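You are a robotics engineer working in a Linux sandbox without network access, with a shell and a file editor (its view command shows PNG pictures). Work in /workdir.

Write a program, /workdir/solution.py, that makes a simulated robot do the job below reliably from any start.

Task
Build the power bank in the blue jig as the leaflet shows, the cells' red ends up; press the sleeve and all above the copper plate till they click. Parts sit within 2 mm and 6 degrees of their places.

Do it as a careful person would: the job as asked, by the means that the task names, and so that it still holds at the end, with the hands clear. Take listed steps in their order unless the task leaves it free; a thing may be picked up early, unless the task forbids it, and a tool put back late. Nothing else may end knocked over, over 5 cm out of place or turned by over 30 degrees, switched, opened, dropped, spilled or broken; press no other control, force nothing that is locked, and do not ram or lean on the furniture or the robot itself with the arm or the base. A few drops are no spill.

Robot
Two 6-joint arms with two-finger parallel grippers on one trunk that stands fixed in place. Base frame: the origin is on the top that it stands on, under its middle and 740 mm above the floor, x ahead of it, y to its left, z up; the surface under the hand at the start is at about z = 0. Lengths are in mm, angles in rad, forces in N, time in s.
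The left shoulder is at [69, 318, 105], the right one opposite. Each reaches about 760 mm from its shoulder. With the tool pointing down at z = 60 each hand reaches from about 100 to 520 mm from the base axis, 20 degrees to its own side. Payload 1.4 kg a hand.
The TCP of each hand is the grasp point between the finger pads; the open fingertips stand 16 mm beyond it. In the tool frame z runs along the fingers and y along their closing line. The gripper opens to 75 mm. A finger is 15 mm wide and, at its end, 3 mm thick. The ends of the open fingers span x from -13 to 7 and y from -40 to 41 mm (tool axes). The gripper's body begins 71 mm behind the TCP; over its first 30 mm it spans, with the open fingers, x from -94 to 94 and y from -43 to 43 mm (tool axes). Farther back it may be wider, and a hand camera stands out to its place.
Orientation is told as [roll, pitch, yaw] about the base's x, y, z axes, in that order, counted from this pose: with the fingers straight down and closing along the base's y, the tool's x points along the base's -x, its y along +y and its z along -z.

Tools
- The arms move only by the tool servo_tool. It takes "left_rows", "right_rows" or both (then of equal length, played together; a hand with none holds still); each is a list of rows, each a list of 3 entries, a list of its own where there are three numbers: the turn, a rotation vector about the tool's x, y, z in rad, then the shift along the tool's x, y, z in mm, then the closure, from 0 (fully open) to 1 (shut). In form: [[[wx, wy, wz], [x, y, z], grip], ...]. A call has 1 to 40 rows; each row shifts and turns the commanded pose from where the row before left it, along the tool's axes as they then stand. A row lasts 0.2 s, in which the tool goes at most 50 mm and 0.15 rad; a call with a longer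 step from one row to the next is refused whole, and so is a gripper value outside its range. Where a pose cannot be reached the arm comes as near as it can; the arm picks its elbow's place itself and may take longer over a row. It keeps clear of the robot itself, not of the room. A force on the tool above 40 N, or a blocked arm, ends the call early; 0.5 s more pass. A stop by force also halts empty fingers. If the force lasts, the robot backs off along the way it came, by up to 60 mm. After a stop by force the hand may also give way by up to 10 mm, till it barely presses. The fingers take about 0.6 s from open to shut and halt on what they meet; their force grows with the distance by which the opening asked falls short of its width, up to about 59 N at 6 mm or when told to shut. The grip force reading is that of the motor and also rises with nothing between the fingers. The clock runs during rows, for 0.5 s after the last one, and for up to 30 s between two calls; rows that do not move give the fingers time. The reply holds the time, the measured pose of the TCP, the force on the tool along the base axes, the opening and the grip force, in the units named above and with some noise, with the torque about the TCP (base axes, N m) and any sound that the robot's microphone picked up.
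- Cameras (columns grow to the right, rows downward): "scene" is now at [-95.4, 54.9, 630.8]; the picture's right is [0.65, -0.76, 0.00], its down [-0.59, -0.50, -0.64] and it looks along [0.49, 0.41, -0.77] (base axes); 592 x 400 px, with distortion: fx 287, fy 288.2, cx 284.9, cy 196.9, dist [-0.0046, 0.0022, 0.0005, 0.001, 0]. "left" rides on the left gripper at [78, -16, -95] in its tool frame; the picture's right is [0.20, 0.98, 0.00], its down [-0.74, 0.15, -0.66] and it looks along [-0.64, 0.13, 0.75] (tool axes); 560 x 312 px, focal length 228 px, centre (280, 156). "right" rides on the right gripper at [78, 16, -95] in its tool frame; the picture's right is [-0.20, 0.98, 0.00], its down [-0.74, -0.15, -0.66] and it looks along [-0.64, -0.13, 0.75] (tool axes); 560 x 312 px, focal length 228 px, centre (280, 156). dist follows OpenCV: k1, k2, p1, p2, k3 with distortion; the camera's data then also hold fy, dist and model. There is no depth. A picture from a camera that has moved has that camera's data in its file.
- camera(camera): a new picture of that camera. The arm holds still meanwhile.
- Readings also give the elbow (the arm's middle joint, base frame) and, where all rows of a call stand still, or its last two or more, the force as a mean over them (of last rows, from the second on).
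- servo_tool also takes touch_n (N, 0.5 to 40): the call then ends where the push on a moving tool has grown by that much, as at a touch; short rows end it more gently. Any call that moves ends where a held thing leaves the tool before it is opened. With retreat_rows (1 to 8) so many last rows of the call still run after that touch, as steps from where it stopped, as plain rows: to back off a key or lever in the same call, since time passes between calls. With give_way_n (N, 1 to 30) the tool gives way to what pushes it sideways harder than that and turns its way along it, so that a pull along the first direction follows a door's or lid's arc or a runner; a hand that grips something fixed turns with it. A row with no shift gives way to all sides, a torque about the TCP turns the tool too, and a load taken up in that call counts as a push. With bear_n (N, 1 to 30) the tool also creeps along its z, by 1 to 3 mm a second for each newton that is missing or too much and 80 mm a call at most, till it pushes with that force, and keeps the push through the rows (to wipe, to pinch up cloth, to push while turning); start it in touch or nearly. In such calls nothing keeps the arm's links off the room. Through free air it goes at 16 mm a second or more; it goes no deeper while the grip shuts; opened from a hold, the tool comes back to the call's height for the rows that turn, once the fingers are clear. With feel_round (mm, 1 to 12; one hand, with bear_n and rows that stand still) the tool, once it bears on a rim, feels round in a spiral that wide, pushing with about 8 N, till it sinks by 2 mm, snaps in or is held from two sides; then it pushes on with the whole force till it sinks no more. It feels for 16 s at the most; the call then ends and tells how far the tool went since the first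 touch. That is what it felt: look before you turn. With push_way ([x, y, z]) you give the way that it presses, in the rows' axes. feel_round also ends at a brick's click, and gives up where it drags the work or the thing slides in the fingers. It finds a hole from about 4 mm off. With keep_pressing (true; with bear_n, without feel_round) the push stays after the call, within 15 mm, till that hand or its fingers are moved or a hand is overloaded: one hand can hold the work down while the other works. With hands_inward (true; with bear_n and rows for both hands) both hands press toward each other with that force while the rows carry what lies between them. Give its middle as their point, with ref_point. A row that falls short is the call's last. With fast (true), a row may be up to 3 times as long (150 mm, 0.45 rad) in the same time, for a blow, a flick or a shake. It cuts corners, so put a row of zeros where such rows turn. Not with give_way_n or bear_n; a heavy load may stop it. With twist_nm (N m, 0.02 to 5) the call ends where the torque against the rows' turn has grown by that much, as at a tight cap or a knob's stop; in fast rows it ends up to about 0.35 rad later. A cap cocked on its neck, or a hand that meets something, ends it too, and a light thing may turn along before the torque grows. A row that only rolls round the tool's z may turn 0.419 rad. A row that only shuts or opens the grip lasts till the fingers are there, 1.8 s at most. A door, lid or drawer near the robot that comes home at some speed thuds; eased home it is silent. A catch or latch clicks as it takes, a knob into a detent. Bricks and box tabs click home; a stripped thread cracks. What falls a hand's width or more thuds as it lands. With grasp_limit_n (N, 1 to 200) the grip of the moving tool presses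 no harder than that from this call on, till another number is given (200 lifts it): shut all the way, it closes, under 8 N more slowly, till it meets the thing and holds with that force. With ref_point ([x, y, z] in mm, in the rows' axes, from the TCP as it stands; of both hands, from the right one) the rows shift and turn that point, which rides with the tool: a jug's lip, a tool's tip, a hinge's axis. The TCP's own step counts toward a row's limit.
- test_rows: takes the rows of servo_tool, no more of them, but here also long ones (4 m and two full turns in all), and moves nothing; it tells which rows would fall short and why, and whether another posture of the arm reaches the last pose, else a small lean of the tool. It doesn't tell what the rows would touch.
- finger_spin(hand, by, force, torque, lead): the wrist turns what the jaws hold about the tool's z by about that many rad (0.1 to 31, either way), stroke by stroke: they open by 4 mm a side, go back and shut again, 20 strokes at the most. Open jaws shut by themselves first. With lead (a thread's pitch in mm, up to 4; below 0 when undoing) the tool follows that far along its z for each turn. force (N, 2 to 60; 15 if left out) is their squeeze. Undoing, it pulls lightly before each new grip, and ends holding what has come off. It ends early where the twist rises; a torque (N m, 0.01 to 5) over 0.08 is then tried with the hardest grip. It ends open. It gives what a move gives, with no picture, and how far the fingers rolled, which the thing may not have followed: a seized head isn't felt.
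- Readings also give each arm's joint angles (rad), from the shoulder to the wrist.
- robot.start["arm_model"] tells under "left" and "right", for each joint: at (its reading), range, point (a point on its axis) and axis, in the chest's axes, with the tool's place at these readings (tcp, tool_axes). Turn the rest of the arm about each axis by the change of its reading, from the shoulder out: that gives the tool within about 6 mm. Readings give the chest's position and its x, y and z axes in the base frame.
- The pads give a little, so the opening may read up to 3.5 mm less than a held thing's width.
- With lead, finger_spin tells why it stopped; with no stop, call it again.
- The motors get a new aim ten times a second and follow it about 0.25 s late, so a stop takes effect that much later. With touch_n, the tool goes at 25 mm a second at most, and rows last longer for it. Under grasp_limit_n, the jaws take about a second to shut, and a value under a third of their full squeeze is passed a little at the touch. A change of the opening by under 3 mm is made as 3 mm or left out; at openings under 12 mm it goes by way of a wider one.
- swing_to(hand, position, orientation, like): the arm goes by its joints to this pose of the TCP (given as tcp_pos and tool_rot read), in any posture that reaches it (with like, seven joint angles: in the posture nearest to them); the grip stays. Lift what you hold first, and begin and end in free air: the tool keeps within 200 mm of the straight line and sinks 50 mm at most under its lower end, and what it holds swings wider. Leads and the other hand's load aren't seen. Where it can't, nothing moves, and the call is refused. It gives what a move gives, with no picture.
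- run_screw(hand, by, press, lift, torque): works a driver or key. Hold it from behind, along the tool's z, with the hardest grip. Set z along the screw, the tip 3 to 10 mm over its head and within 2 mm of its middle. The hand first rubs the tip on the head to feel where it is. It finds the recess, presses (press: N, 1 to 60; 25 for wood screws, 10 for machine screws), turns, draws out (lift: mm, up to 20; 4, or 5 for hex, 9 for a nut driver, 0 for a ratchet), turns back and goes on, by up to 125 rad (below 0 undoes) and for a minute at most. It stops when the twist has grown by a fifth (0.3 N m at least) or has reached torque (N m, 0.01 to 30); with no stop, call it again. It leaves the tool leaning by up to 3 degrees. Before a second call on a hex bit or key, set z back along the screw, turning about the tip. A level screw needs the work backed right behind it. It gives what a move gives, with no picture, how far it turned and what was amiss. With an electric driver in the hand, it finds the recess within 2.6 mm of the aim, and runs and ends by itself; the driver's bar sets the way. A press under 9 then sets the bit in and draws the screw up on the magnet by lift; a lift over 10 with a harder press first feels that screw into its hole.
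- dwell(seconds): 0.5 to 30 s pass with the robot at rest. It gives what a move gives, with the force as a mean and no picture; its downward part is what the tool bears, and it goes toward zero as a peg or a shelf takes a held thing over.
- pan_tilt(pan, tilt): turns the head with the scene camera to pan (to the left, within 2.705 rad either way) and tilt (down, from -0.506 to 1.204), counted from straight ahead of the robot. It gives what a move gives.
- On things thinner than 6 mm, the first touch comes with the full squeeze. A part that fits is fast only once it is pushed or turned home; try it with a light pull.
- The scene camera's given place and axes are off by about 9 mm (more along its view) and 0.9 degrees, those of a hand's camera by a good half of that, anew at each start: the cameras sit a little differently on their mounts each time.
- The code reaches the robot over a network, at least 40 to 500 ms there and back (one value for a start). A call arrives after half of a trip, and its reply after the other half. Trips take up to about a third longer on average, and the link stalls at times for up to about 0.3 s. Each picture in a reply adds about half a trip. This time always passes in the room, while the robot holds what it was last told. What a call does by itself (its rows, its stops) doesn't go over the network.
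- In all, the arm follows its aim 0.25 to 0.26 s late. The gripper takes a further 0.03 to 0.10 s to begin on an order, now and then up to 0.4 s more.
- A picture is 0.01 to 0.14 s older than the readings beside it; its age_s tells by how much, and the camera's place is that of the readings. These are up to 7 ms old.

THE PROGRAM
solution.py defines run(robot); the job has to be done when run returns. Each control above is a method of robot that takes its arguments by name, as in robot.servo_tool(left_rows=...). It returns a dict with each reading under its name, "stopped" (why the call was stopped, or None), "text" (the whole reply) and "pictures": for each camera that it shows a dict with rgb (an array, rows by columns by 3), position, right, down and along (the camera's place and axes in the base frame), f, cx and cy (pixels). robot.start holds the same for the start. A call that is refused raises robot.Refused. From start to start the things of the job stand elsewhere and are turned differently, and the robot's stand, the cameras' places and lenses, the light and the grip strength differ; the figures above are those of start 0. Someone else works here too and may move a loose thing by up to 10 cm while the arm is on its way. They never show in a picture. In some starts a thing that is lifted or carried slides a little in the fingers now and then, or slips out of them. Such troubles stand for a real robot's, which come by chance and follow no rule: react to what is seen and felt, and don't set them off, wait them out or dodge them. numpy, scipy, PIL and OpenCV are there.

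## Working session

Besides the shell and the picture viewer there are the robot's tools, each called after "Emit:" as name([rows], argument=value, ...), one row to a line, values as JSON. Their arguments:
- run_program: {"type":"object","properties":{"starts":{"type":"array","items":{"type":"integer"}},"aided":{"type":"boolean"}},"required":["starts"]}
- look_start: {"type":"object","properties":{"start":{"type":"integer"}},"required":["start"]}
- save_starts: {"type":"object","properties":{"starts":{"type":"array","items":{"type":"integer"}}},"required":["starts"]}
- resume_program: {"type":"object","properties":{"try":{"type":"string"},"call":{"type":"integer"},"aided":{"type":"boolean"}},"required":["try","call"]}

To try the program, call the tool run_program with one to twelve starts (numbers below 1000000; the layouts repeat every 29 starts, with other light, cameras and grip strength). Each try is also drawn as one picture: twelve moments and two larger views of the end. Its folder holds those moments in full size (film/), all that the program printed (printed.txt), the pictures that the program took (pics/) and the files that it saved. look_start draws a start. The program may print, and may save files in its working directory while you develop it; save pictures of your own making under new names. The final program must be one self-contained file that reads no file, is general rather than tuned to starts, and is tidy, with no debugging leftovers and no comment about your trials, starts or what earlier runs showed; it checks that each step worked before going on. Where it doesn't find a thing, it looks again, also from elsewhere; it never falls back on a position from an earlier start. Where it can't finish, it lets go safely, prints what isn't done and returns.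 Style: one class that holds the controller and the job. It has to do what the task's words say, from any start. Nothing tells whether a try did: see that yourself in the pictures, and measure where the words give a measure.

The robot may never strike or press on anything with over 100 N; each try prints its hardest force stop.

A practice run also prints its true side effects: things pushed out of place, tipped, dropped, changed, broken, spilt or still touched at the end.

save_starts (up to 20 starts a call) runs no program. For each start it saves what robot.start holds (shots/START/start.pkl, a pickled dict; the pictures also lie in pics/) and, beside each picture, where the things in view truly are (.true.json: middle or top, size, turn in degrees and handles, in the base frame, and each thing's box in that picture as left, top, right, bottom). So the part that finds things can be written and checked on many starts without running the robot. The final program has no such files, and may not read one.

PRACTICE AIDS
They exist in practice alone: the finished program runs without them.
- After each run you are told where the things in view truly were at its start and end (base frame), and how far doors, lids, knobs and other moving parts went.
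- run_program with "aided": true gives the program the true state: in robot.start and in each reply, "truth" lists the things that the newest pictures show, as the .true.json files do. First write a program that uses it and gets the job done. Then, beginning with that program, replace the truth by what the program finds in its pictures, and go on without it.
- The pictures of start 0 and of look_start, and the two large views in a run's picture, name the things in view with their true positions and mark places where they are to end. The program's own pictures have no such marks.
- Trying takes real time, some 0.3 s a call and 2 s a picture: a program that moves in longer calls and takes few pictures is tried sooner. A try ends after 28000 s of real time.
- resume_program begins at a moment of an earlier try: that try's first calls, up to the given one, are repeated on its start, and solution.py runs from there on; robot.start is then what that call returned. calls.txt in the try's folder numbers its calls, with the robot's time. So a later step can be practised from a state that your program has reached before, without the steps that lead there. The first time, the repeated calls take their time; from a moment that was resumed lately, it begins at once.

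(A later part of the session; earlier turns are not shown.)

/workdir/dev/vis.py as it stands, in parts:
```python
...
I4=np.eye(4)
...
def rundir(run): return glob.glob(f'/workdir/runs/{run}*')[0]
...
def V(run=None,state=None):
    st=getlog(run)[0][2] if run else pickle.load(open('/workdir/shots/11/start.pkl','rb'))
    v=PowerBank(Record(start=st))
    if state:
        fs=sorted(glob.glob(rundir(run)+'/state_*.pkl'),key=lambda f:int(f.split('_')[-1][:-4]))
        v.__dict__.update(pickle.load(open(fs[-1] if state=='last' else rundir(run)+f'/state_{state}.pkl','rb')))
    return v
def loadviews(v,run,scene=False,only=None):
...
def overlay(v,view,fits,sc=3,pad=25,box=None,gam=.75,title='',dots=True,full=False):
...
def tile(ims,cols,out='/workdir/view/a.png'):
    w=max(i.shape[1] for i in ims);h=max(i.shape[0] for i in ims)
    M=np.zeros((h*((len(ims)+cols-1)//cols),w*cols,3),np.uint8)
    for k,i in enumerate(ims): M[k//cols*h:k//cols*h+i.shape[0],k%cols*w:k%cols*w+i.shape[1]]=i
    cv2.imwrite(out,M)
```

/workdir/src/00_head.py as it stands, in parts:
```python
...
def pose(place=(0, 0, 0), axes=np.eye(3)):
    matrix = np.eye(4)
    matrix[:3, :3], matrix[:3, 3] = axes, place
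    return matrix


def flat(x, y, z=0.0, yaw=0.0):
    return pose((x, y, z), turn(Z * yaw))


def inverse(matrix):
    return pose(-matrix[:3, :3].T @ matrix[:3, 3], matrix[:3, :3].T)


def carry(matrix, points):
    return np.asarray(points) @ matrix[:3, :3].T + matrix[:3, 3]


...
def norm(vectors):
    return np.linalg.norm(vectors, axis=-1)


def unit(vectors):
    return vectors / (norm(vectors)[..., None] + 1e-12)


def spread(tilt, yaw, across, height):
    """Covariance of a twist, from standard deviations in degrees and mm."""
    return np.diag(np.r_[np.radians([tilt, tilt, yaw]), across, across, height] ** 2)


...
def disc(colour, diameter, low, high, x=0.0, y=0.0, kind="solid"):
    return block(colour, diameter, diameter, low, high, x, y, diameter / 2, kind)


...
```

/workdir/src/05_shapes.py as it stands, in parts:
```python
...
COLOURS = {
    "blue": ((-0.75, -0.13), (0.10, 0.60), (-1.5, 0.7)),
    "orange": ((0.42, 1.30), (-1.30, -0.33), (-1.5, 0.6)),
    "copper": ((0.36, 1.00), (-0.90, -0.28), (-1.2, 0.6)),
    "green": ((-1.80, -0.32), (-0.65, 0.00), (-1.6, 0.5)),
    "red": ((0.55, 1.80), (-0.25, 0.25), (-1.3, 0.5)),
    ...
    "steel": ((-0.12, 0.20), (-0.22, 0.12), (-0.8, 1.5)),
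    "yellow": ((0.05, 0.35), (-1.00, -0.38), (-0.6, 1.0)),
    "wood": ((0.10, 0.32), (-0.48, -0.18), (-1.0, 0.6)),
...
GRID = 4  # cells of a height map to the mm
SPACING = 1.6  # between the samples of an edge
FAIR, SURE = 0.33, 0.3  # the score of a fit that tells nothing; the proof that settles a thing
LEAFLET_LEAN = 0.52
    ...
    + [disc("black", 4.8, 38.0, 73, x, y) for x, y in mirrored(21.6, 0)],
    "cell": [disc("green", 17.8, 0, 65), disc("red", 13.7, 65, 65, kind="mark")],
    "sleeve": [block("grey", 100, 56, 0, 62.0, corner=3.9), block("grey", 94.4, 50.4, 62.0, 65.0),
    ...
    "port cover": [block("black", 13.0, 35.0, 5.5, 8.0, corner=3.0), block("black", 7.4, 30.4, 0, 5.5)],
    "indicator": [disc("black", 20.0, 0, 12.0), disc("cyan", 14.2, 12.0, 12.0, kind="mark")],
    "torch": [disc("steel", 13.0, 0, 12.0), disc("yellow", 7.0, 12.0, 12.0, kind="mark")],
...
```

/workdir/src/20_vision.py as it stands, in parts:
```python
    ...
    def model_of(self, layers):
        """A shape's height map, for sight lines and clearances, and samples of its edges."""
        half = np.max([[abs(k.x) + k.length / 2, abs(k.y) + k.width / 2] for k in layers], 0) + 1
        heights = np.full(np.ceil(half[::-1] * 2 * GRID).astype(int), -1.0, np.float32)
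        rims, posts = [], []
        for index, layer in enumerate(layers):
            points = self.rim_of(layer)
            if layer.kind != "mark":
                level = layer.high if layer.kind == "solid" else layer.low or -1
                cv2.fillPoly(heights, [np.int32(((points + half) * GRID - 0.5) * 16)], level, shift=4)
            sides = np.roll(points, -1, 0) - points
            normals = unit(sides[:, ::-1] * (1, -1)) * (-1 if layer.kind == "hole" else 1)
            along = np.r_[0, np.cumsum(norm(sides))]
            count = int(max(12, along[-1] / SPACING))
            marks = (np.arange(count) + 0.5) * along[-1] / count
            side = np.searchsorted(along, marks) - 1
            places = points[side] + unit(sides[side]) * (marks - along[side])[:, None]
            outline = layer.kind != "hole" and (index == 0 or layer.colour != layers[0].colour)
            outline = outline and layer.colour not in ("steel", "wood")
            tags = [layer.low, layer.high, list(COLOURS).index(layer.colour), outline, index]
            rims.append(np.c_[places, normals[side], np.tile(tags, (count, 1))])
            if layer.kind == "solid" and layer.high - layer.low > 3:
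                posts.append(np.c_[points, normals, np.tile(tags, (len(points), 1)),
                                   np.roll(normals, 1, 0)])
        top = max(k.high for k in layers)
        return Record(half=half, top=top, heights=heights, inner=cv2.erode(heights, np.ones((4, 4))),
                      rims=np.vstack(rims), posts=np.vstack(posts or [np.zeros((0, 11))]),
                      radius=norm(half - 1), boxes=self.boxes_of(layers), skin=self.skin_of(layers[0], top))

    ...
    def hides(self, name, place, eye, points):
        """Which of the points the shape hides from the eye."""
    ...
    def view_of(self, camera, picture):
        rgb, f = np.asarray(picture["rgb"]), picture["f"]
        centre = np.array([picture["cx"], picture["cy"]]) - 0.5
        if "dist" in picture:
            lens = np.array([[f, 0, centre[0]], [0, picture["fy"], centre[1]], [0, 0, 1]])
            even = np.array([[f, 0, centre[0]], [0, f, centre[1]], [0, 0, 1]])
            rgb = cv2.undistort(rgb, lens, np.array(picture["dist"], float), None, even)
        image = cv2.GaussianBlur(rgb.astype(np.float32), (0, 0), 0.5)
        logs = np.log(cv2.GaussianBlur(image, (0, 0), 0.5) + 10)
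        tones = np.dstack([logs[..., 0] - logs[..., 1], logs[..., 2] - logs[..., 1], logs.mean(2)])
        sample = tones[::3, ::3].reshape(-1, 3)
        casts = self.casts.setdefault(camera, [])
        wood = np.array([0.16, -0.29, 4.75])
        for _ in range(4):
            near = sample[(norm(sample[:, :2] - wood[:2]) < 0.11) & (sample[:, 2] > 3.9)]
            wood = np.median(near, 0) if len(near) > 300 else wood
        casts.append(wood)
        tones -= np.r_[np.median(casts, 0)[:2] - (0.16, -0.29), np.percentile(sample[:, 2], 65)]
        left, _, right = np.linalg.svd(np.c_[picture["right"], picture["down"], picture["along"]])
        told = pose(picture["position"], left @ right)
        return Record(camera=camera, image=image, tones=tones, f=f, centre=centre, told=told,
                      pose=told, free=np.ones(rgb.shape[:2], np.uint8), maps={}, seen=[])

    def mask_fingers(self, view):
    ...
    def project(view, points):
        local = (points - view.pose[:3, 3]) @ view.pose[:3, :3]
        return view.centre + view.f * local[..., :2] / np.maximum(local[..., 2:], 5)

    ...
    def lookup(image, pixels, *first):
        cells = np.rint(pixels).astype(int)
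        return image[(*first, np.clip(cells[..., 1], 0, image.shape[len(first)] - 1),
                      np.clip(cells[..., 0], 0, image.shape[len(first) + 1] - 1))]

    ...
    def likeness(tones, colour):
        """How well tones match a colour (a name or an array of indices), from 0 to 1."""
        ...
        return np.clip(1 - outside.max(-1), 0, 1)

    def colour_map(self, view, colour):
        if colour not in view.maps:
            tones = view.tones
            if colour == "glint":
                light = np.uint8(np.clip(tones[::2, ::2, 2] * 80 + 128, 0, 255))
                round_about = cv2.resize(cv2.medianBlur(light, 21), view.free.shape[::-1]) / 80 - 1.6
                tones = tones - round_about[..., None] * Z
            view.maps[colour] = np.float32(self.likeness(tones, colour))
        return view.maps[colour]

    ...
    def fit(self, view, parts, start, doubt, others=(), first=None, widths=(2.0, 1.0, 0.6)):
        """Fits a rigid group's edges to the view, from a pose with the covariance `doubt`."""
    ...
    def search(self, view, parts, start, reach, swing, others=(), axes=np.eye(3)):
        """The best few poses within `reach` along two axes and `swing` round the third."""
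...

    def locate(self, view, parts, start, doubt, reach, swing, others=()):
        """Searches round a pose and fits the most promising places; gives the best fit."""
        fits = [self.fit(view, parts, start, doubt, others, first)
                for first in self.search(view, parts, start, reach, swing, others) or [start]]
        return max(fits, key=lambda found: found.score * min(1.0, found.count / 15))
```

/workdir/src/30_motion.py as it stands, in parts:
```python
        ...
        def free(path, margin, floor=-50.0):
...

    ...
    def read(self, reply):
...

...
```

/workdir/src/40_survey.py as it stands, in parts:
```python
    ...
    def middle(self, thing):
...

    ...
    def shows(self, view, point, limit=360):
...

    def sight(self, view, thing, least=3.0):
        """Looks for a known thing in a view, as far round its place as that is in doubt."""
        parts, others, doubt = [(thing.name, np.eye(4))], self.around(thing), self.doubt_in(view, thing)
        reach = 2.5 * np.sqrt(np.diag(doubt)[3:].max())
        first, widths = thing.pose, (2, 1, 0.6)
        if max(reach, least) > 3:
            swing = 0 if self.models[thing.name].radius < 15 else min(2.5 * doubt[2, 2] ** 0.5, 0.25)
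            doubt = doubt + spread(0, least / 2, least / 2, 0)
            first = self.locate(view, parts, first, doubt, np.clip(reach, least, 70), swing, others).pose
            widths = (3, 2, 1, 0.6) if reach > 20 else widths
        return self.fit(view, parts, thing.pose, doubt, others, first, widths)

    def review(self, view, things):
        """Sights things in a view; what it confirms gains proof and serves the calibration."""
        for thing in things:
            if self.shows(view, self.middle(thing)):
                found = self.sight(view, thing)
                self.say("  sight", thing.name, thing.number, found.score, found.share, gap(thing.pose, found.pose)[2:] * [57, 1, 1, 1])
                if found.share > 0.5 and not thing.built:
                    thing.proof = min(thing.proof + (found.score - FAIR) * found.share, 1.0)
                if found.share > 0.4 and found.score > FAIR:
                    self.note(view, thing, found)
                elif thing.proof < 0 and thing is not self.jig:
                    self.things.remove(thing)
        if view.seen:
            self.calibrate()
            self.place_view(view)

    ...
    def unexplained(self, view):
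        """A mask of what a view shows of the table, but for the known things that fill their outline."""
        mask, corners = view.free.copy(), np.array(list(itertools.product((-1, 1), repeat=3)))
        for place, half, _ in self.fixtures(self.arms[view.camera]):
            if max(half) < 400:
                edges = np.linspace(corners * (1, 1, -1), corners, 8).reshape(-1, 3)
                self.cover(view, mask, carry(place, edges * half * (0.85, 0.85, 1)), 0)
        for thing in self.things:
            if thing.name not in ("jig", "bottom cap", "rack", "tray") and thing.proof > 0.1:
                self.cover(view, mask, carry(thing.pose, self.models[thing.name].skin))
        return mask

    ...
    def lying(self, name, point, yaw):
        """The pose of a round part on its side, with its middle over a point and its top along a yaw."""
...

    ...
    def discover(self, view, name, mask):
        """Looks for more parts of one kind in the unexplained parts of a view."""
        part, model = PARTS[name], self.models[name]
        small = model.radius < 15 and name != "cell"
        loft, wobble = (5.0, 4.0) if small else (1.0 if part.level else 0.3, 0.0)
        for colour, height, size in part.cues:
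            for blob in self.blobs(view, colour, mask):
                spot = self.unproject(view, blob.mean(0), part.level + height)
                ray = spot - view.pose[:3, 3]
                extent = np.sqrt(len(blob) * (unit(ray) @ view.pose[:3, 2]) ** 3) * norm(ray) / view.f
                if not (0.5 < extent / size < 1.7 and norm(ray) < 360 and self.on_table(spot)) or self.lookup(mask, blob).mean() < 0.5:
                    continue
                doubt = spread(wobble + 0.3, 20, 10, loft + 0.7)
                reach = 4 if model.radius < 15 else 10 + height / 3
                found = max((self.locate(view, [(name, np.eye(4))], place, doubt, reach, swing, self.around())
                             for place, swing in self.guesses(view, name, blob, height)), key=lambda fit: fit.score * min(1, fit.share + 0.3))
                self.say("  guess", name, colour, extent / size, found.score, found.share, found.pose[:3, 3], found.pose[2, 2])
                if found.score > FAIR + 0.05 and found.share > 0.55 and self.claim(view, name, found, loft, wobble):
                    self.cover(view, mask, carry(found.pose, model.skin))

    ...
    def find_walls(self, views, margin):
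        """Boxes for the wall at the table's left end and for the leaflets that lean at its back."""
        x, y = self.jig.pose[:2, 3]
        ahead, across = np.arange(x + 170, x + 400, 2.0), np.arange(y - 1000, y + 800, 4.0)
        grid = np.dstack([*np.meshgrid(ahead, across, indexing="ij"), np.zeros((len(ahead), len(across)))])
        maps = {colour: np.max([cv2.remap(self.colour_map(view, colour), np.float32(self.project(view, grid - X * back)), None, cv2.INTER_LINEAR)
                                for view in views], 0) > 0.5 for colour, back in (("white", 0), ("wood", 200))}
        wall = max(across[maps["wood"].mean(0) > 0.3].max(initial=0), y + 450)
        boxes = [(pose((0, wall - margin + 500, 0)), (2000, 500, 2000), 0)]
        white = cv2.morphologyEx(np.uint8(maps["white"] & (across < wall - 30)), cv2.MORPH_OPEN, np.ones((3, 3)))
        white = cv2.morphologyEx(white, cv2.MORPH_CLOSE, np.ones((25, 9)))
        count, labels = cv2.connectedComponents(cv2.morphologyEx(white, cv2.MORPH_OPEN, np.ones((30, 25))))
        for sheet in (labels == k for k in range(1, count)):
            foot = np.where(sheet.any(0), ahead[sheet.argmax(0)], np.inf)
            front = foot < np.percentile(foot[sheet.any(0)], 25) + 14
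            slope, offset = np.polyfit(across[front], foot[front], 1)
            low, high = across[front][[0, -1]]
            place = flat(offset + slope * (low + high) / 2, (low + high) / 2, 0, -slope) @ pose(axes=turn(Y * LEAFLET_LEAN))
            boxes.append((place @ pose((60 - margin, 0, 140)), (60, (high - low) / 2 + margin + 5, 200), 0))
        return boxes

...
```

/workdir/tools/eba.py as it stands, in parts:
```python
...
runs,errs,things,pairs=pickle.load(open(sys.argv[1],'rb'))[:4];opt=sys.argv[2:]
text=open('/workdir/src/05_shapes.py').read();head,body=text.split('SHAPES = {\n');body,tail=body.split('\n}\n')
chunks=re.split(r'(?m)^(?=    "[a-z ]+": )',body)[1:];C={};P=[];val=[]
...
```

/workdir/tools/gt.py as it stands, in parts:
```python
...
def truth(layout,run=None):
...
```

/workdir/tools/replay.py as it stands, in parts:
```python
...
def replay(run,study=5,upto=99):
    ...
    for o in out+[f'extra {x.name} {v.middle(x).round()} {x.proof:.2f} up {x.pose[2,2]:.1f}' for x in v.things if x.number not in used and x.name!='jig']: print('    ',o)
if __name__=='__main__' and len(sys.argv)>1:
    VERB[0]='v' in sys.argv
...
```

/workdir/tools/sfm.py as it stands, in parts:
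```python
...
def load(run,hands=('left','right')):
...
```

View /workdir/view/a.png

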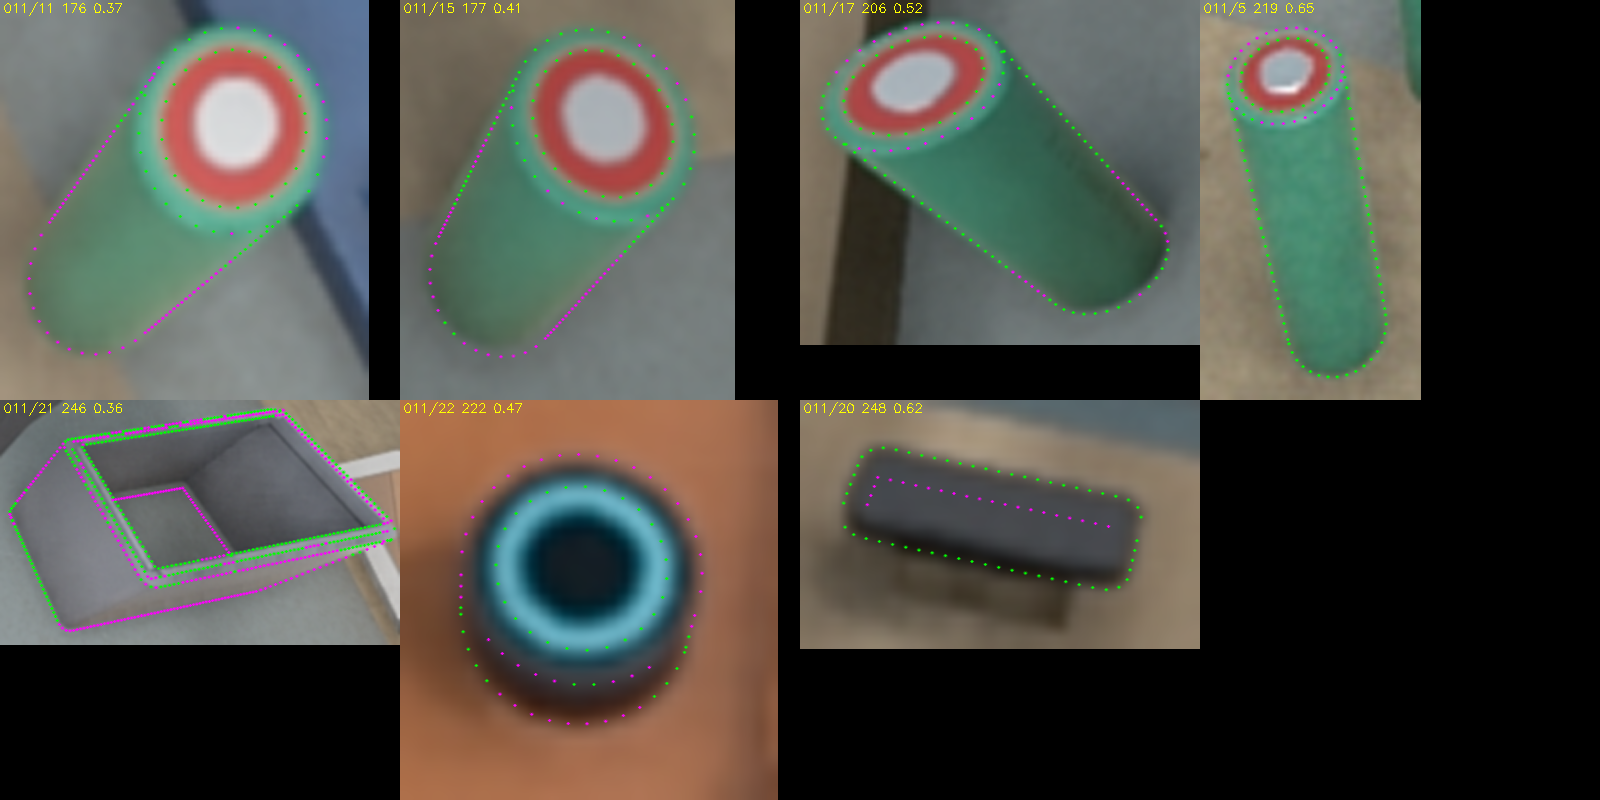

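View /workdir/view/b.png

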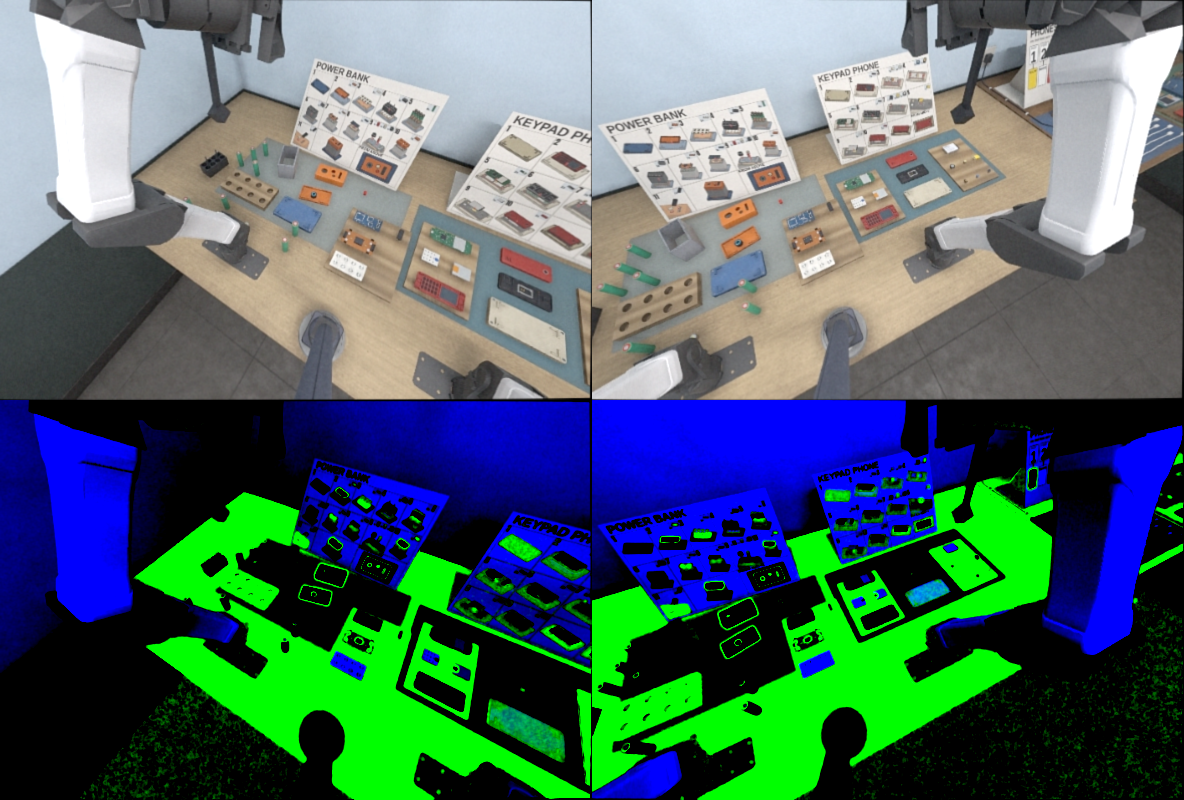

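```bash
cd /workdir; cat > /tmp/t.py <<'E'
exec(open('/workdir/dev/vis.py').read())
for run in ['010_start40','011_start35','011_start54']:
    v=V(run);W=loadviews(v,run,True)
    for c in ('scene','left','right'):
        print(run,c,np.array(v.casts[c])[:,2],'\n    p65',np.array([np.percentile(np.log(w.image+10).mean(2),65) for w in W if w.camera==c]),'\n    mean',np.array([w.image.mean() for w in W if w.camera==c]).round())
E
python /tmp/t.py
```

```text
010_start40 scene [4.76 4.79] 
    p65 [5.05 4.99] 
    mean [122. 119.]
010_start40 left [4.69 4.69 4.83 4.85 4.8  4.84 4.74 4.68 4.81 4.82 4.82 4.6  4.79 4.79 4.79 4.66 5.   4.72] 
    p65 [4.76 4.8  4.86 4.79 4.7  4.76 4.7  4.82 4.83 4.79 4.66 4.86 4.72 4.87 4.71 4.87 4.84] 
    mean [ 95.  89. 107.  95.  87.  93.  87. 102. 102.  95.  82. 110.  86. 108.  84.  98. 107.]
010_start40 right [4.63 4.8  4.81 4.76 4.86 4.82 4.75 4.72 4.68 4.7  4.65 4.75] 
    p65 [4.78 4.7  4.78 4.81 4.66 4.75 4.72 4.7  4.84 4.79 4.76] 
    mean [ 96.  86.  96.  93.  81.  94.  90.  92. 105.  85.  95.]
011_start35 scene [4.86 4.9 ] 
    p65 [5.12 5.05] 
    mean [122. 123.]
011_start35 left [4.72 4.67 4.81 4.73 4.65 4.9  4.69 4.84 4.69 4.7  4.53 4.74 4.83 4.78 4.69 4.87 4.55 4.9  4.9 ] 
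    p65 [4.73 4.71 4.74 4.7  4.66 4.73 4.82 4.71 4.75 4.6  4.77 4.75 4.7  4.65 4.73 4.62 4.84 4.82] 
    mean [91. 83. 89. 90. 86. 93. 96. 84. 93. 86. 91. 84. 87. 75. 89. 80. 99. 89.]
011_start35 right [4.86 4.9  4.74 4.7  4.69 4.76] 
    p65 [4.94 4.74 4.81 4.82 4.8 ] 
    mean [115.  90.  98.  93.  95.]
011_start54 scene [4.69 4.73] 
    p65 [4.98 4.9 ] 
    mean [114. 108.]
011_start54 left [4.62 4.69 4.79 4.62 4.87 4.63] 
    p65 [4.75 4.7  4.62 4.71 4.62] 
    mean [96. 84. 72. 88. 80.]
011_start54 right [4.81 4.81 4.84 4.78 4.87 4.8  4.76 4.86 4.75 4.91 4.67 4.6  4.92 5.   4.95 4.61 4.65 4.91] 
    p65 [4.75 4.81 4.74 4.83 4.75 4.79 4.9  4.75 4.87 4.8  4.89 4.88 4.9  4.93 4.71 4.76 4.92] 
    mean [ 86.  96.  87.  97.  89.  95. 116.  89. 100.  96. 100.  98.  93. 114.  89.  85. 112.]
```

```bash
cd /workdir; python - <<'E'
s=open('src/20_vision.py').read()
s=s.replace("tones -= np.r_[np.median(casts, 0)[:2] - (0.16, -0.29), np.percentile(sample[:, 2], 65)]","tones -= np.median(casts, 0) - (0.16, -0.29, 0)")
s=s.replace("""        rims, posts = [], []
""","""        paints, rims, posts = np.full(heights.shape, 99, np.uint8), [], []
""")
s=s.replace("""            if layer.kind != "mark":
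                level = layer.high if layer.kind == "solid" else layer.low or -1
                cv2.fillPoly(heights, [np.int32(((points + half) * GRID - 0.5) * 16)], level, shift=4)
""","""            polygon, colour = [np.int32(((points + half) * GRID - 0.5) * 16)], list(COLOURS).index(layer.colour)
            level = layer.high if layer.kind != "hole" else layer.low or -1
            if layer.kind != "mark" and level > heights[int((layer.y + half[1]) * GRID), int((layer.x + half[0]) * GRID)] or layer.kind == "hole":
                cv2.fillPoly(heights, polygon, level, shift=4)
            cv2.fillPoly(paints, polygon, 99 if layer.kind == "hole" and layer.length < 60 or level < 0 else colour, shift=4)
""")
s=s.replace("tags = [layer.low, layer.high, list(COLOURS).index(layer.colour), outline, index]","tags = [layer.low, layer.high, colour, outline, index]")
s=s.replace("""        top = max(k.high for k in layers)
""","""        top, spots = max(k.high for k in layers), []
        for colour in np.setdiff1d(paints, 99):
            cells = np.argwhere(cv2.erode(np.uint8(paints == colour), np.ones((7, 7))))
            cells = cells[self.chance.permutation(len(cells))[:len(cells) // 400 + 16]]
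            spots.append(np.c_[(cells[:, ::-1] + 0.5) / GRID - half, heights[tuple(cells.T)], np.full(len(cells), colour)])
""")
s=s.replace("radius=norm(half - 1),","spots=np.vstack(spots), radius=norm(half - 1),")
i=s.index("    def locate(")
s=s[:i]+'''    def fill(self, view, name, place, others=()):
        """How well the faces of a shape show their colours, from 0 to 1."""
        model, eye = self.models[name], carry(inverse(place), view.pose[:3, 3])
        scale = view.f / norm(eye)
        walls = model.rims[(model.rims[:, 8] == 0) & (model.rims[:, 6] != list(COLOURS).index("steel"))][::3]
        facing = (unit(eye - np.c_[walls[:, :2], walls[:, 5]])[:, :2] * walls[:, 2:4]).sum(1)
        walls = walls[(facing > 0.3) & (facing * (walls[:, 5] - walls[:, 4]) * scale > 4)]
        spots = np.vstack([np.c_[walls[:, :2], walls[:, 4:6] @ (1 - k, k), walls[:, 6]] for k in (0.4, 0.7)]
                          + [model.spots] * int(unit(eye - Z * model.top)[2] > 0.3))
        points = carry(place, spots[:, :3])
        pixels = self.project(view, points)
        shown = (self.lookup(view.free, pixels) > 0) & ((pixels > 0) & (pixels < view.free.shape[::-1])).all(1)
        for other, where in [(name, place)] + list(others):
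            shown[shown] = ~self.hides(other, where, view.pose[:3, 3], points[shown])
        colours = spots[shown, 3].astype(int)
        like = self.likeness(self.lookup(view.tones, pixels[shown]), colours)
        each = [like[colours == colour].mean() for colour in np.unique(colours) if (colours == colour).sum() > 5]
        return like.mean() * (0.4 + 0.6 * min(1.0, min(each) / 0.5)) if each else 0.8

    def grade(self, view, parts, found, others=()):
        """Gives a fit its quality, from its edges and from the colours of its first part."""
        found.fill = self.fill(view, parts[0][0], found.pose @ parts[0][1], others)
        found.quality = found.score * found.fill ** 1.5 * min(1.0, found.count / 15)
        return found

    def locate(self, view, parts, start, doubt, reach, swing, others=()):
        """Searches round a pose and fits the most promising places; gives the best fit."""
        fits = [self.grade(view, parts, self.fit(view, parts, start, doubt, others, first), others)
                for first in self.search(view, parts, start, reach, swing, others) or [start]]
        return max(fits, key=lambda found: found.quality)

'''
open('src/20_vision.py','w').write(s)

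s=open('src/05_shapes.py').read()
s=s.replace('''disc("red", 13.7, 65, 65, kind="mark")]''','''disc("red", 13.7, 65, 65, kind="mark"),
             disc("steel", 8.0, 65, 65, kind="mark")]''')
s=s.replace('''disc("cyan", 14.2, 12.0, 12.0, kind="mark")]''','''disc("cyan", 15.6, 12.0, 12.0, kind="mark"),
                  disc("black", 11.2, 12.0, 12.0, kind="mark")]''')
s=s.replace('''    "glint":''','''    "paper": ((-0.03, 0.14), (-0.18, 0.02), (0.10, 1.5)),
    "glint":''')
s=s.replace('"green": ((-1.80, -0.32), (-0.65, 0.00)','"green": ((-1.80, -0.22), (-0.65, -0.08)')
s=s.replace('"yellow": ((0.05, 0.35), (-1.00, -0.38), (-0.6, 1.0))','"yellow": ((-0.05, 0.35), (-1.20, -0.25), (-0.6, 1.5))')
s=s.replace("FAIR, SURE = 0.33, 0.3  # the score","FAIR, SURE = 0.27, 0.35  # the quality")
open('src/05_shapes.py','w').write(s)

s=open('src/40_survey.py').read()
s=s.replace("return self.fit(view, parts, thing.pose, doubt, others, first, widths)","return self.grade(view, parts, self.fit(view, parts, thing.pose, doubt, others, first, widths), others)")
s=s.replace("found.score, found.share, gap","found.score, found.fill, found.quality, found.share, gap").replace("extent / size, found.score, found.share","extent / size, found.score, found.fill, found.quality, found.share")
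s=s.replace("(found.score - FAIR)","(found.quality - FAIR)").replace("found.score > FAIR","found.quality > FAIR").replace("fit.score * min","fit.quality * min")
s=s.replace("and thing.proof > 0.1:","and thing.proof >= SURE:").replace("found.share > 0.55 and self.claim","found.share > 0.6 and self.claim")
s=s.replace('''(("white", 0), ("wood", 200))''','''(("paper", 0), ("wood", 0))''').replace("grid - X * back","grid").replace('''for colour, back in (("paper", 0), ("wood", 0))''','''for colour in ("paper", "wood")''')
i=s.index('        white = cv2.morphologyEx(np.uint8(maps["white"]');j=s.index("            foot = np.where")
s=s[:i]+'''        paper = cv2.morphologyEx(np.uint8(maps["paper"] & (across < wall - 30)), cv2.MORPH_OPEN, np.ones((2, 2)))
        count, labels, stats, _ = cv2.connectedComponentsWithStats(cv2.morphologyEx(paper, cv2.MORPH_CLOSE, np.ones((9, 9))))
        for label in np.flatnonzero((stats[:, 2] > 40) & (stats[:, 1] + stats[:, 3] == len(ahead)))[1:]:
            hull = cv2.convexHull(np.argwhere(labels == label)[:, ::-1])
            sheet = cv2.fillConvexPoly(np.zeros_like(paper), hull, 1) > 0
'''+s[j:]
open('src/40_survey.py','w').write(s)
E
for r in "010_start40 011_start35 011_start47" "011_start48 011_start54"; do python tools/replay.py $r v > /tmp/o_${r:9:2}.txt & done; wait; grep -hvE "^  (guess|NEW|sight)|^RE|^PIC" /tmp/o_*.txt
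```

```text
010_start40 complete at None missing ['cell', 'indicator'] err mean [ 4.95 -1.07 -0.59] sd [0.78 1.06 0.44] max [1.49 2.61 1.25] cpu 55
     cell proof 0.28 tilt 0/0 yaw -14/80.0
     cell proof 0.30 tilt 0/0 yaw 9/-54.0
     sleeve proof 0.36 tilt 0/0 yaw 94/-86.0
     board proof 0.45 tilt 0/0 yaw -92/-92.0
     indicator proof 0.12 tilt 0/0 yaw 9/106.0
     extra cell [321. 164.   9.] 0.06 up 0.0
     extra top cap [409.  21.  12.] 1.00 up 1.0
     extra port cover [ 388. -277.   18.] 1.00 up 1.0
     extra button [ 256. -320.    7.] 0.61 up 0.0
     extra indicator [406. 105.  10.] 0.06 up 0.0
     extra indicator [ 81. 204.  10.] 0.13 up 0.0
     extra indicator [55. -7.  6.] 0.09 up 0.0
     walls [(array([   0., 1085.,    0.]), np.int64(500)), (array([ 508., -790.,   92.]), np.float64(121.0)), (array([512., -88.,  92.]), np.float64(113.0))] jig [215.04   8.55]
011_start35 complete at None missing ['cell', 'board', 'button', 'indicator'] err mean [-4.36  6.48 -0.58] sd [3.91 2.32 0.46] max [6.64 3.52 1.25] cpu 94
     MISS cell [429. 444.  33.] tilt 0
     cell proof 0.17 tilt 0/0 yaw 7/107.0
     MISS cell [101. 506.  33.] tilt 0
     cell proof 0.41 tilt 0/0 yaw -4/-64.0
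     cell proof 0.15 tilt 0/0 yaw 23/-159.0
     cell proof 0.10 tilt 0/0 yaw -21/-54.0
     board proof 0.25 tilt 0/0 yaw -87/-89.0
     MISS indicator [347. 198.   9.] tilt 0
     MISS button [444.  58.   5.] tilt 90
     extra port cover [344. -75.  20.] 1.00 up 1.0
     extra button [408. 477.   8.] 0.09 up 0.0
     extra indicator [586. 361.   9.] 0.35 up 0.0
     extra cell [116. 511.   9.] 0.20 up 0.0
     walls [(array([   0., 1275.,    0.]), np.int64(500)), (array([546.,  44.,  92.]), np.float64(125.0)), (array([ 620., -386.,   92.]), np.float64(219.0))] jig [256.66 215.35]
011_start47 complete at None missing ['cell', 'board', 'indicator', 'port cover'] err mean [-4.43  3.5  -0.72] sd [3.76 3.08 0.41] max [6.17 4.62 1.16] cpu 130
     cell proof 0.32 tilt 0/0 yaw -13/-164.0
     MISS cell [488. 185.  33.] tilt 0
     MISS cell [473. 127.  33.] tilt 0
     sleeve proof 0.48 tilt 0/0 yaw 92/90.0
     MISS board [ 442. -280.   21.] tilt 0
     MISS indicator [ 233. -280.   11.] tilt 34
     extra button [345. -11.  10.] 0.61 up 1.0
     extra top cap [461. -74.  12.] 1.00 up 1.0
     extra cell [356. 135.   9.] 0.39 up 0.0
     extra indicator [369. 161.  11.] 0.07 up 0.0
     extra port cover [521. -43.  20.] 0.17 up 1.0
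     extra port cover [ 84. 199.  20.] 0.10 up 1.0
     extra cell [484. 195.   9.] 0.14 up 0.0
     extra cell [479. 128.   9.] 0.08 up 0.0
     extra indicator [298. -39.  10.] 0.13 up 0.0
     walls [(array([  0., 992.,   0.]), np.int64(500)), (array([ 552., -921.,   92.]), np.float64(63.0)), (array([ 545., -330.,   92.]), np.float64(245.0))] jig [256.97 -86.55]
011_start48 complete at None missing ['cell frame', 'cell', 'sleeve', 'indicator'] err mean [-10.79  -6.36  -0.57] sd [5.29 6.22 0.4 ] max [ 8.45 10.64  0.99] cpu 66
     MISS spring plate [269. -41.  18.] tilt 0
     cell frame proof 0.10 tilt 0/0 yaw 97/-81.0
     cell proof 0.48 tilt 0/0 yaw -10/98.0
     cell proof 0.20 tilt 0/0 yaw 19/148.0
     MISS copper plate [347. -41.  21.] tilt 0
     sleeve proof 0.16 tilt 0/0 yaw 112/115.0
     MISS board [425. -40.  21.] tilt 0
     MISS indicator [347.  36.   6.] tilt 0
     MISS torch [ 396. -178.    6.] tilt 90
     MISS button [ 195. -142.    5.] tilt 90
     MISS port cover [ 425. -135.   20.] tilt 0
     extra copper plate [328. -51.  21.] 1.00 up 1.0
     extra spring plate [249. -48.  18.] 1.00 up 1.0
     extra torch [436. -43.   1.] 0.14 up 0.0
     extra button [ 170. -147.    5.] 1.00 up 0.0
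     extra board [406. -53.  21.] 0.51 up 1.0
     extra torch [293. 159.   7.] 0.05 up 0.0
     extra torch [ 176. -243.    9.] 0.38 up 0.0
     extra torch [-56. 371.   7.] 0.07 up 0.0
     extra torch [ 71. 408.   6.] 0.08 up 0.0
     extra torch [ 30. 399.   6.] 0.07 up 0.0
     extra torch [204.  -7.   6.] 0.06 up 0.0
     extra port cover [ 401. -148.   19.] 1.00 up 1.0
     walls [(array([   0., 1217.,    0.]), np.int64(500)), (array([ 642., -469.,   92.]), np.float64(201.0)), (array([658., 128.,  92.]), np.float64(229.0))] jig [245.69 104.06]
011_start54 complete at None missing ['cell', 'sleeve', 'board', 'indicator'] err mean [ 0.78  6.01 -0.35] sd [2.04 1.83 1.08] max [3.82 3.14 3.21] cpu 150
     MISS cell [ 441. -322.   33.] tilt 0
     MISS cell [425. -26.  33.] tilt 0
     MISS cell [22. 87. 33.] tilt 0
     MISS cell [142. 210.  33.] tilt 0
     cell proof 0.46 tilt 0/0 yaw -1/-175.0
     cell proof 0.47 tilt 0/0 yaw -7/38.0
     copper plate proof 0.42 tilt 0/0 yaw 97/-84.0
     sleeve proof 0.10 tilt 0/0 yaw -179/0.0
     MISS board [ 336. -309.   21.] tilt 0
     MISS port cover [ 345. -404.   20.] tilt 0
     button proof 1.00 tilt 0/90 yaw -33/-170.0
     MISS indicator [ 241. -452.   11.] tilt 34
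     torch proof 0.11 tilt 0/0 yaw 3/-111.0
     extra torch [  97. -342.    3.] 0.07 up 0.0
     extra torch [ 153. -245.   10.] 0.04 up 0.0
     extra torch [ 166. -136.    4.] 0.07 up 0.0
     extra torch [247. -65.  14.] 0.17 up 0.0
     extra torch [262. -48.   6.] 0.02 up 0.0
     extra torch [ 164. -121.    6.] 0.27 up 0.0
     extra torch [ 258. -101.    3.] 0.00 up 0.0
     extra torch [ 340. -277.   22.] 0.43 up 0.0
     extra torch [ 330. -316.   14.] 0.63 up 0.0
     extra torch [ 344. -306.   20.] 0.55 up 0.0
     extra torch [208. -61.   7.] 0.01 up 0.0
     extra indicator [  94. -189.   10.] 0.02 up 0.0
     extra port cover [488. -76.  21.] 0.38 up 1.0
     extra port cover [547.  23.  21.] 0.44 up 1.0
     extra torch [500. -56.   8.] 0.07 up 0.0
     extra torch [528.  49.   7.] 0.10 up 1.0
     extra torch [57. 45.  3.] 0.26 up 0.0
     extra torch [  45. -202.    4.] 0.16 up 0.0
     extra torch [  76. -202.    1.] 0.17 up 0.0
     extra cell [436.  -2.   9.] 0.24 up 0.0
     extra indicator [ 355. -393.   15.] 0.09 up 0.0
     extra cell [128. 242.   9.] 0.09 up 0.0
     walls [(array([  0., 942.,   0.]), np.int64(500)), (array([ 503., -282.,   92.]), np.float64(149.0)), (array([ 589., -759.,   92.]), np.float64(227.0))] jig [ 211.38 -134.31]
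```

```bash
cd /workdir; cat > tools/tones.py <<'E'
"""true things in logged views: score / fill statistics and tones per colour"""
exec(open('/workdir/tools/replay.py').read().split("if __name__")[0])
def truefits(run):
    f=f'/tmp/tf_{run}.pkl'
    if not os.path.exists(f):
        v,W,_=replay(run,7 if run.startswith('010') else 5);T=truth(int(rundir(run).split('start')[-1]),rundir(run))
        A=[(p[:2],v.middle(x)[:2]) for n,p,t in T for x in v.things if x.name==n and x.proof>.4 and norm(v.middle(x)-p)<30]
        M=cv2.estimateAffinePartial2D(np.float32([a for a,b in A]),np.float32([b for a,b in A]),ransacReprojThreshold=4)[0];th=np.arctan2(M[1,0],M[0,0]);out=[('jig',v.jig.pose)]
        for n,p,t in T:
            q=M@np.r_[p[:2],1];y=np.radians(t['yaw'])+th
            if t['tilt']==0: out.append((n,flat(*q,round(p[2]-t['size'][2]/2-.1),y)))
            elif t['tilt']==90: out.append((n,v.lying(n,(*q,0),y)))
        out+=[(x.name,x.pose) for x in v.things if x.proof>.6 and x.name in('top cap','port cover') and x.name not in [n for n,_ in out]]
        pickle.dump(({h:a.errors for h,a in v.arms.items()},out),open(f,'wb'))
    E,out=pickle.load(open(f,'rb'));v=V(run)
    for h in E: v.arms[h].errors=E[h]
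    W=loadviews(v,run)
    for w in W:
        v.mask_fingers(w)
        for k,(n,p) in enumerate(out):
            oth=[o for j,o in enumerate(out) if j!=k];c=carry(p,Z*v.models[n].top/2)
            if v.shows(w,c,320):
                f=v.locate(w,[(n,I4)],p,spread(.5,2,3,1),5,0,oth)
                if f.share>.7: yield v,w,n,f,oth
if __name__=='__main__':
    R={};TN={};keep={}
    for run in sys.argv[1:]:
        for v,w,n,f,oth in truefits(run):
            R.setdefault(n,[]).append((f.score,f.fill,f.quality));m=v.models[n]
            keep.setdefault(n,[]).append((f.quality,overlay(v,w,[f],box=(260,200),pad=6,title='%s %.2f %.2f'%(w.name,f.score,f.fill))))
            P=carry(f.pose,m.spots[:,:3]);px=v.project(w,P);ok=(v.lookup(w.free,px)>0)&((px>0)&(px<(559,311))).all(1)
            for o,wh in [(n,f.pose)]+oth: ok&=~v.hides(o,wh,w.pose[:3,3],P)
            if f.pose[2,2]>.7:
                for c in np.unique(m.spots[:,3]): TN.setdefault((n,list(COLOURS)[int(c)]),[]).append(v.lookup(w.tones,px[ok&(m.spots[:,3]==c)]))
    for n,r in R.items(): print(n,len(r),'score/fill/quality p10',np.percentile(r,10,0),'p50',np.percentile(r,50,0))
    for k,t in TN.items(): t=np.vstack(t);len(t) and print(k,np.percentile(t,[3,50,97],0).T.ravel(),COLOURS[k[1]])
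    tile([im for n in ('cell','sleeve','cell frame','board','indicator','torch','button','copper plate') for q,im in (sorted(keep.get(n,[]),key=lambda e:e[0])+[(0,np.zeros((9,9,3),np.uint8))]*3)[:3]],6)
E
(python tools/tones.py 010_start40 011_start35 >/dev/null &  python tools/tones.py 011_start47 011_start48 011_start54 >/dev/null; wait); python tools/tones.py 010_start40 011_start35 011_start47 011_start48 011_start54
```

```text
cell 175 score/fill/quality p10 [0.48 0.25 0.06] p50 [0.62 0.78 0.44]
indicator 20 score/fill/quality p10 [0.35 0.22 0.04] p50 [0.45 0.41 0.11]
jig 56 score/fill/quality p10 [0.6  0.98 0.59] p50 [0.7 1.  0.7]
bottom cap 42 score/fill/quality p10 [0.5  0.96 0.49] p50 [0.59 0.98 0.56]
torch 27 score/fill/quality p10 [0.36 0.8  0.22] p50 [0.48 0.8  0.36]
spring plate 16 score/fill/quality p10 [0.78 1.   0.78] p50 [0.83 1.   0.83]
top cap 9 score/fill/quality p10 [0.74 0.99 0.71] p50 [0.82 1.   0.82]
copper plate 15 score/fill/quality p10 [0.56 0.91 0.49] p50 [0.65 0.94 0.6 ]
board 13 score/fill/quality p10 [0.55 0.7  0.33] p50 [0.68 0.75 0.46]
cell frame 9 score/fill/quality p10 [0.6  0.94 0.54] p50 [0.79 0.99 0.78]
sleeve 9 score/fill/quality p10 [0.37 0.87 0.35] p50 [0.47 0.96 0.41]
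port cover 10 score/fill/quality p10 [0.75 0.98 0.75] p50 [0.83 1.   0.8 ]
button 11 score/fill/quality p10 [0.27 0.8  0.23] p50 [0.34 0.9  0.29]
('cell', 'green') [-0.58 -0.15  0.19 -0.29 -0.24 -0.1  -0.35 -0.    0.28] ((-1.8, -0.22), (-0.65, -0.08), (-1.6, 0.5))
('cell', 'red') [ 0.2   0.7   1.1  -0.22 -0.14 -0.07 -0.51 -0.2   0.23] ((0.55, 1.8), (-0.25, 0.25), (-1.3, 0.5))
('cell', 'steel') [-0.04  0.04  0.21 -0.09 -0.05 -0.01  0.09  0.4   0.81] ((-0.12, 0.2), (-0.22, 0.12), (-0.8, 1.5))
('indicator', 'cyan') [-0.62 -0.48 -0.14 -0.02  0.03  0.06 -0.28  0.05  0.48] ((-1.2, -0.25), (-0.02, 0.3), (-0.6, 1.0))
('indicator', 'black') [-0.96 -0.45  0.12 -0.16  0.06  0.12 -1.49 -0.87 -0.01] ((-0.15, 0.22), (-0.22, 0.2), (-3.0, -0.55))
('jig', 'blue') [-0.31 -0.25 -0.16  0.17  0.24  0.28 -0.54 -0.2   0.03] ((-0.75, -0.13), (0.1, 0.6), (-1.5, 0.7))
('jig', 'steel') [-0.13 -0.05  0.03 -0.05  0.03  0.13 -0.3   0.05  0.69] ((-0.12, 0.2), (-0.22, 0.12), (-0.8, 1.5))
('bottom cap', 'orange') [ 0.45  0.59  0.63 -0.71 -0.59 -0.35 -0.68 -0.28  0.05] ((0.42, 1.3), (-1.3, -0.33), (-1.5, 0.6))
('spring plate', 'white') [ 0.01  0.03  0.04 -0.1  -0.09 -0.07  0.35  0.57  0.7 ] ((-0.08, 0.15), (-0.18, 0.08), (0.25, 1.5))
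('spring plate', 'steel') [-0.01  0.02  0.04 -0.1  -0.08 -0.06 -0.02  0.26  0.53] ((-0.12, 0.2), (-0.22, 0.12), (-0.8, 1.5))
('top cap', 'orange') [ 0.49  0.59  0.61 -0.73 -0.67 -0.47 -0.36 -0.15 -0.01] ((0.42, 1.3), (-1.3, -0.33), (-1.5, 0.6))
('copper plate', 'copper') [ 0.3   0.43  0.47 -0.56 -0.5  -0.28 -0.57 -0.25  0.39] ((0.36, 1.0), (-0.9, -0.28), (-1.2, 0.6))
('copper plate', 'black') [-0.02  0.02  0.22 -0.23 -0.03  0.01 -1.   -0.63 -0.18] ((-0.15, 0.22), (-0.22, 0.2), (-3.0, -0.55))
('copper plate', 'steel') [-0.    0.03  0.11 -0.11 -0.07 -0.05 -0.02  0.32  0.76] ((-0.12, 0.2), (-0.22, 0.12), (-0.8, 1.5))
('board', 'blue') [-0.41 -0.21  0.03 -0.06  0.14  0.26 -0.7  -0.38  0.13] ((-0.75, -0.13), (0.1, 0.6), (-1.5, 0.7))
('board', 'steel') [-0.07 -0.02  0.06 -0.14 -0.04  0.01 -0.91 -0.42  0.26] ((-0.12, 0.2), (-0.22, 0.12), (-0.8, 1.5))
('cell frame', 'black') [-0.04 -0.01  0.07 -0.13 -0.01  0.03 -1.05 -0.82 -0.45] ((-0.15, 0.22), (-0.22, 0.2), (-3.0, -0.55))
('sleeve', 'grey') [-0.04 -0.    0.04 -0.06 -0.01  0.01 -0.41 -0.08  0.22] ((-0.03, 0.12), (-0.04, 0.14), (-1.4, 0.6))
('port cover', 'black') [-0.03  0.01  0.1  -0.15 -0.03 -0.   -0.94 -0.68 -0.54] ((-0.15, 0.22), (-0.22, 0.2), (-3.0, -0.55))
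('torch', 'steel') [-0.05 -0.    0.06 -0.11 -0.05 -0.01  0.12  0.32  0.77] ((-0.12, 0.2), (-0.22, 0.12), (-0.8, 1.5))
('torch', 'yellow') [ 0.    0.06  0.09 -0.57 -0.38 -0.15  0.13  0.31  0.73] ((-0.05, 0.35), (-1.2, -0.25), (-0.6, 1.5))
```

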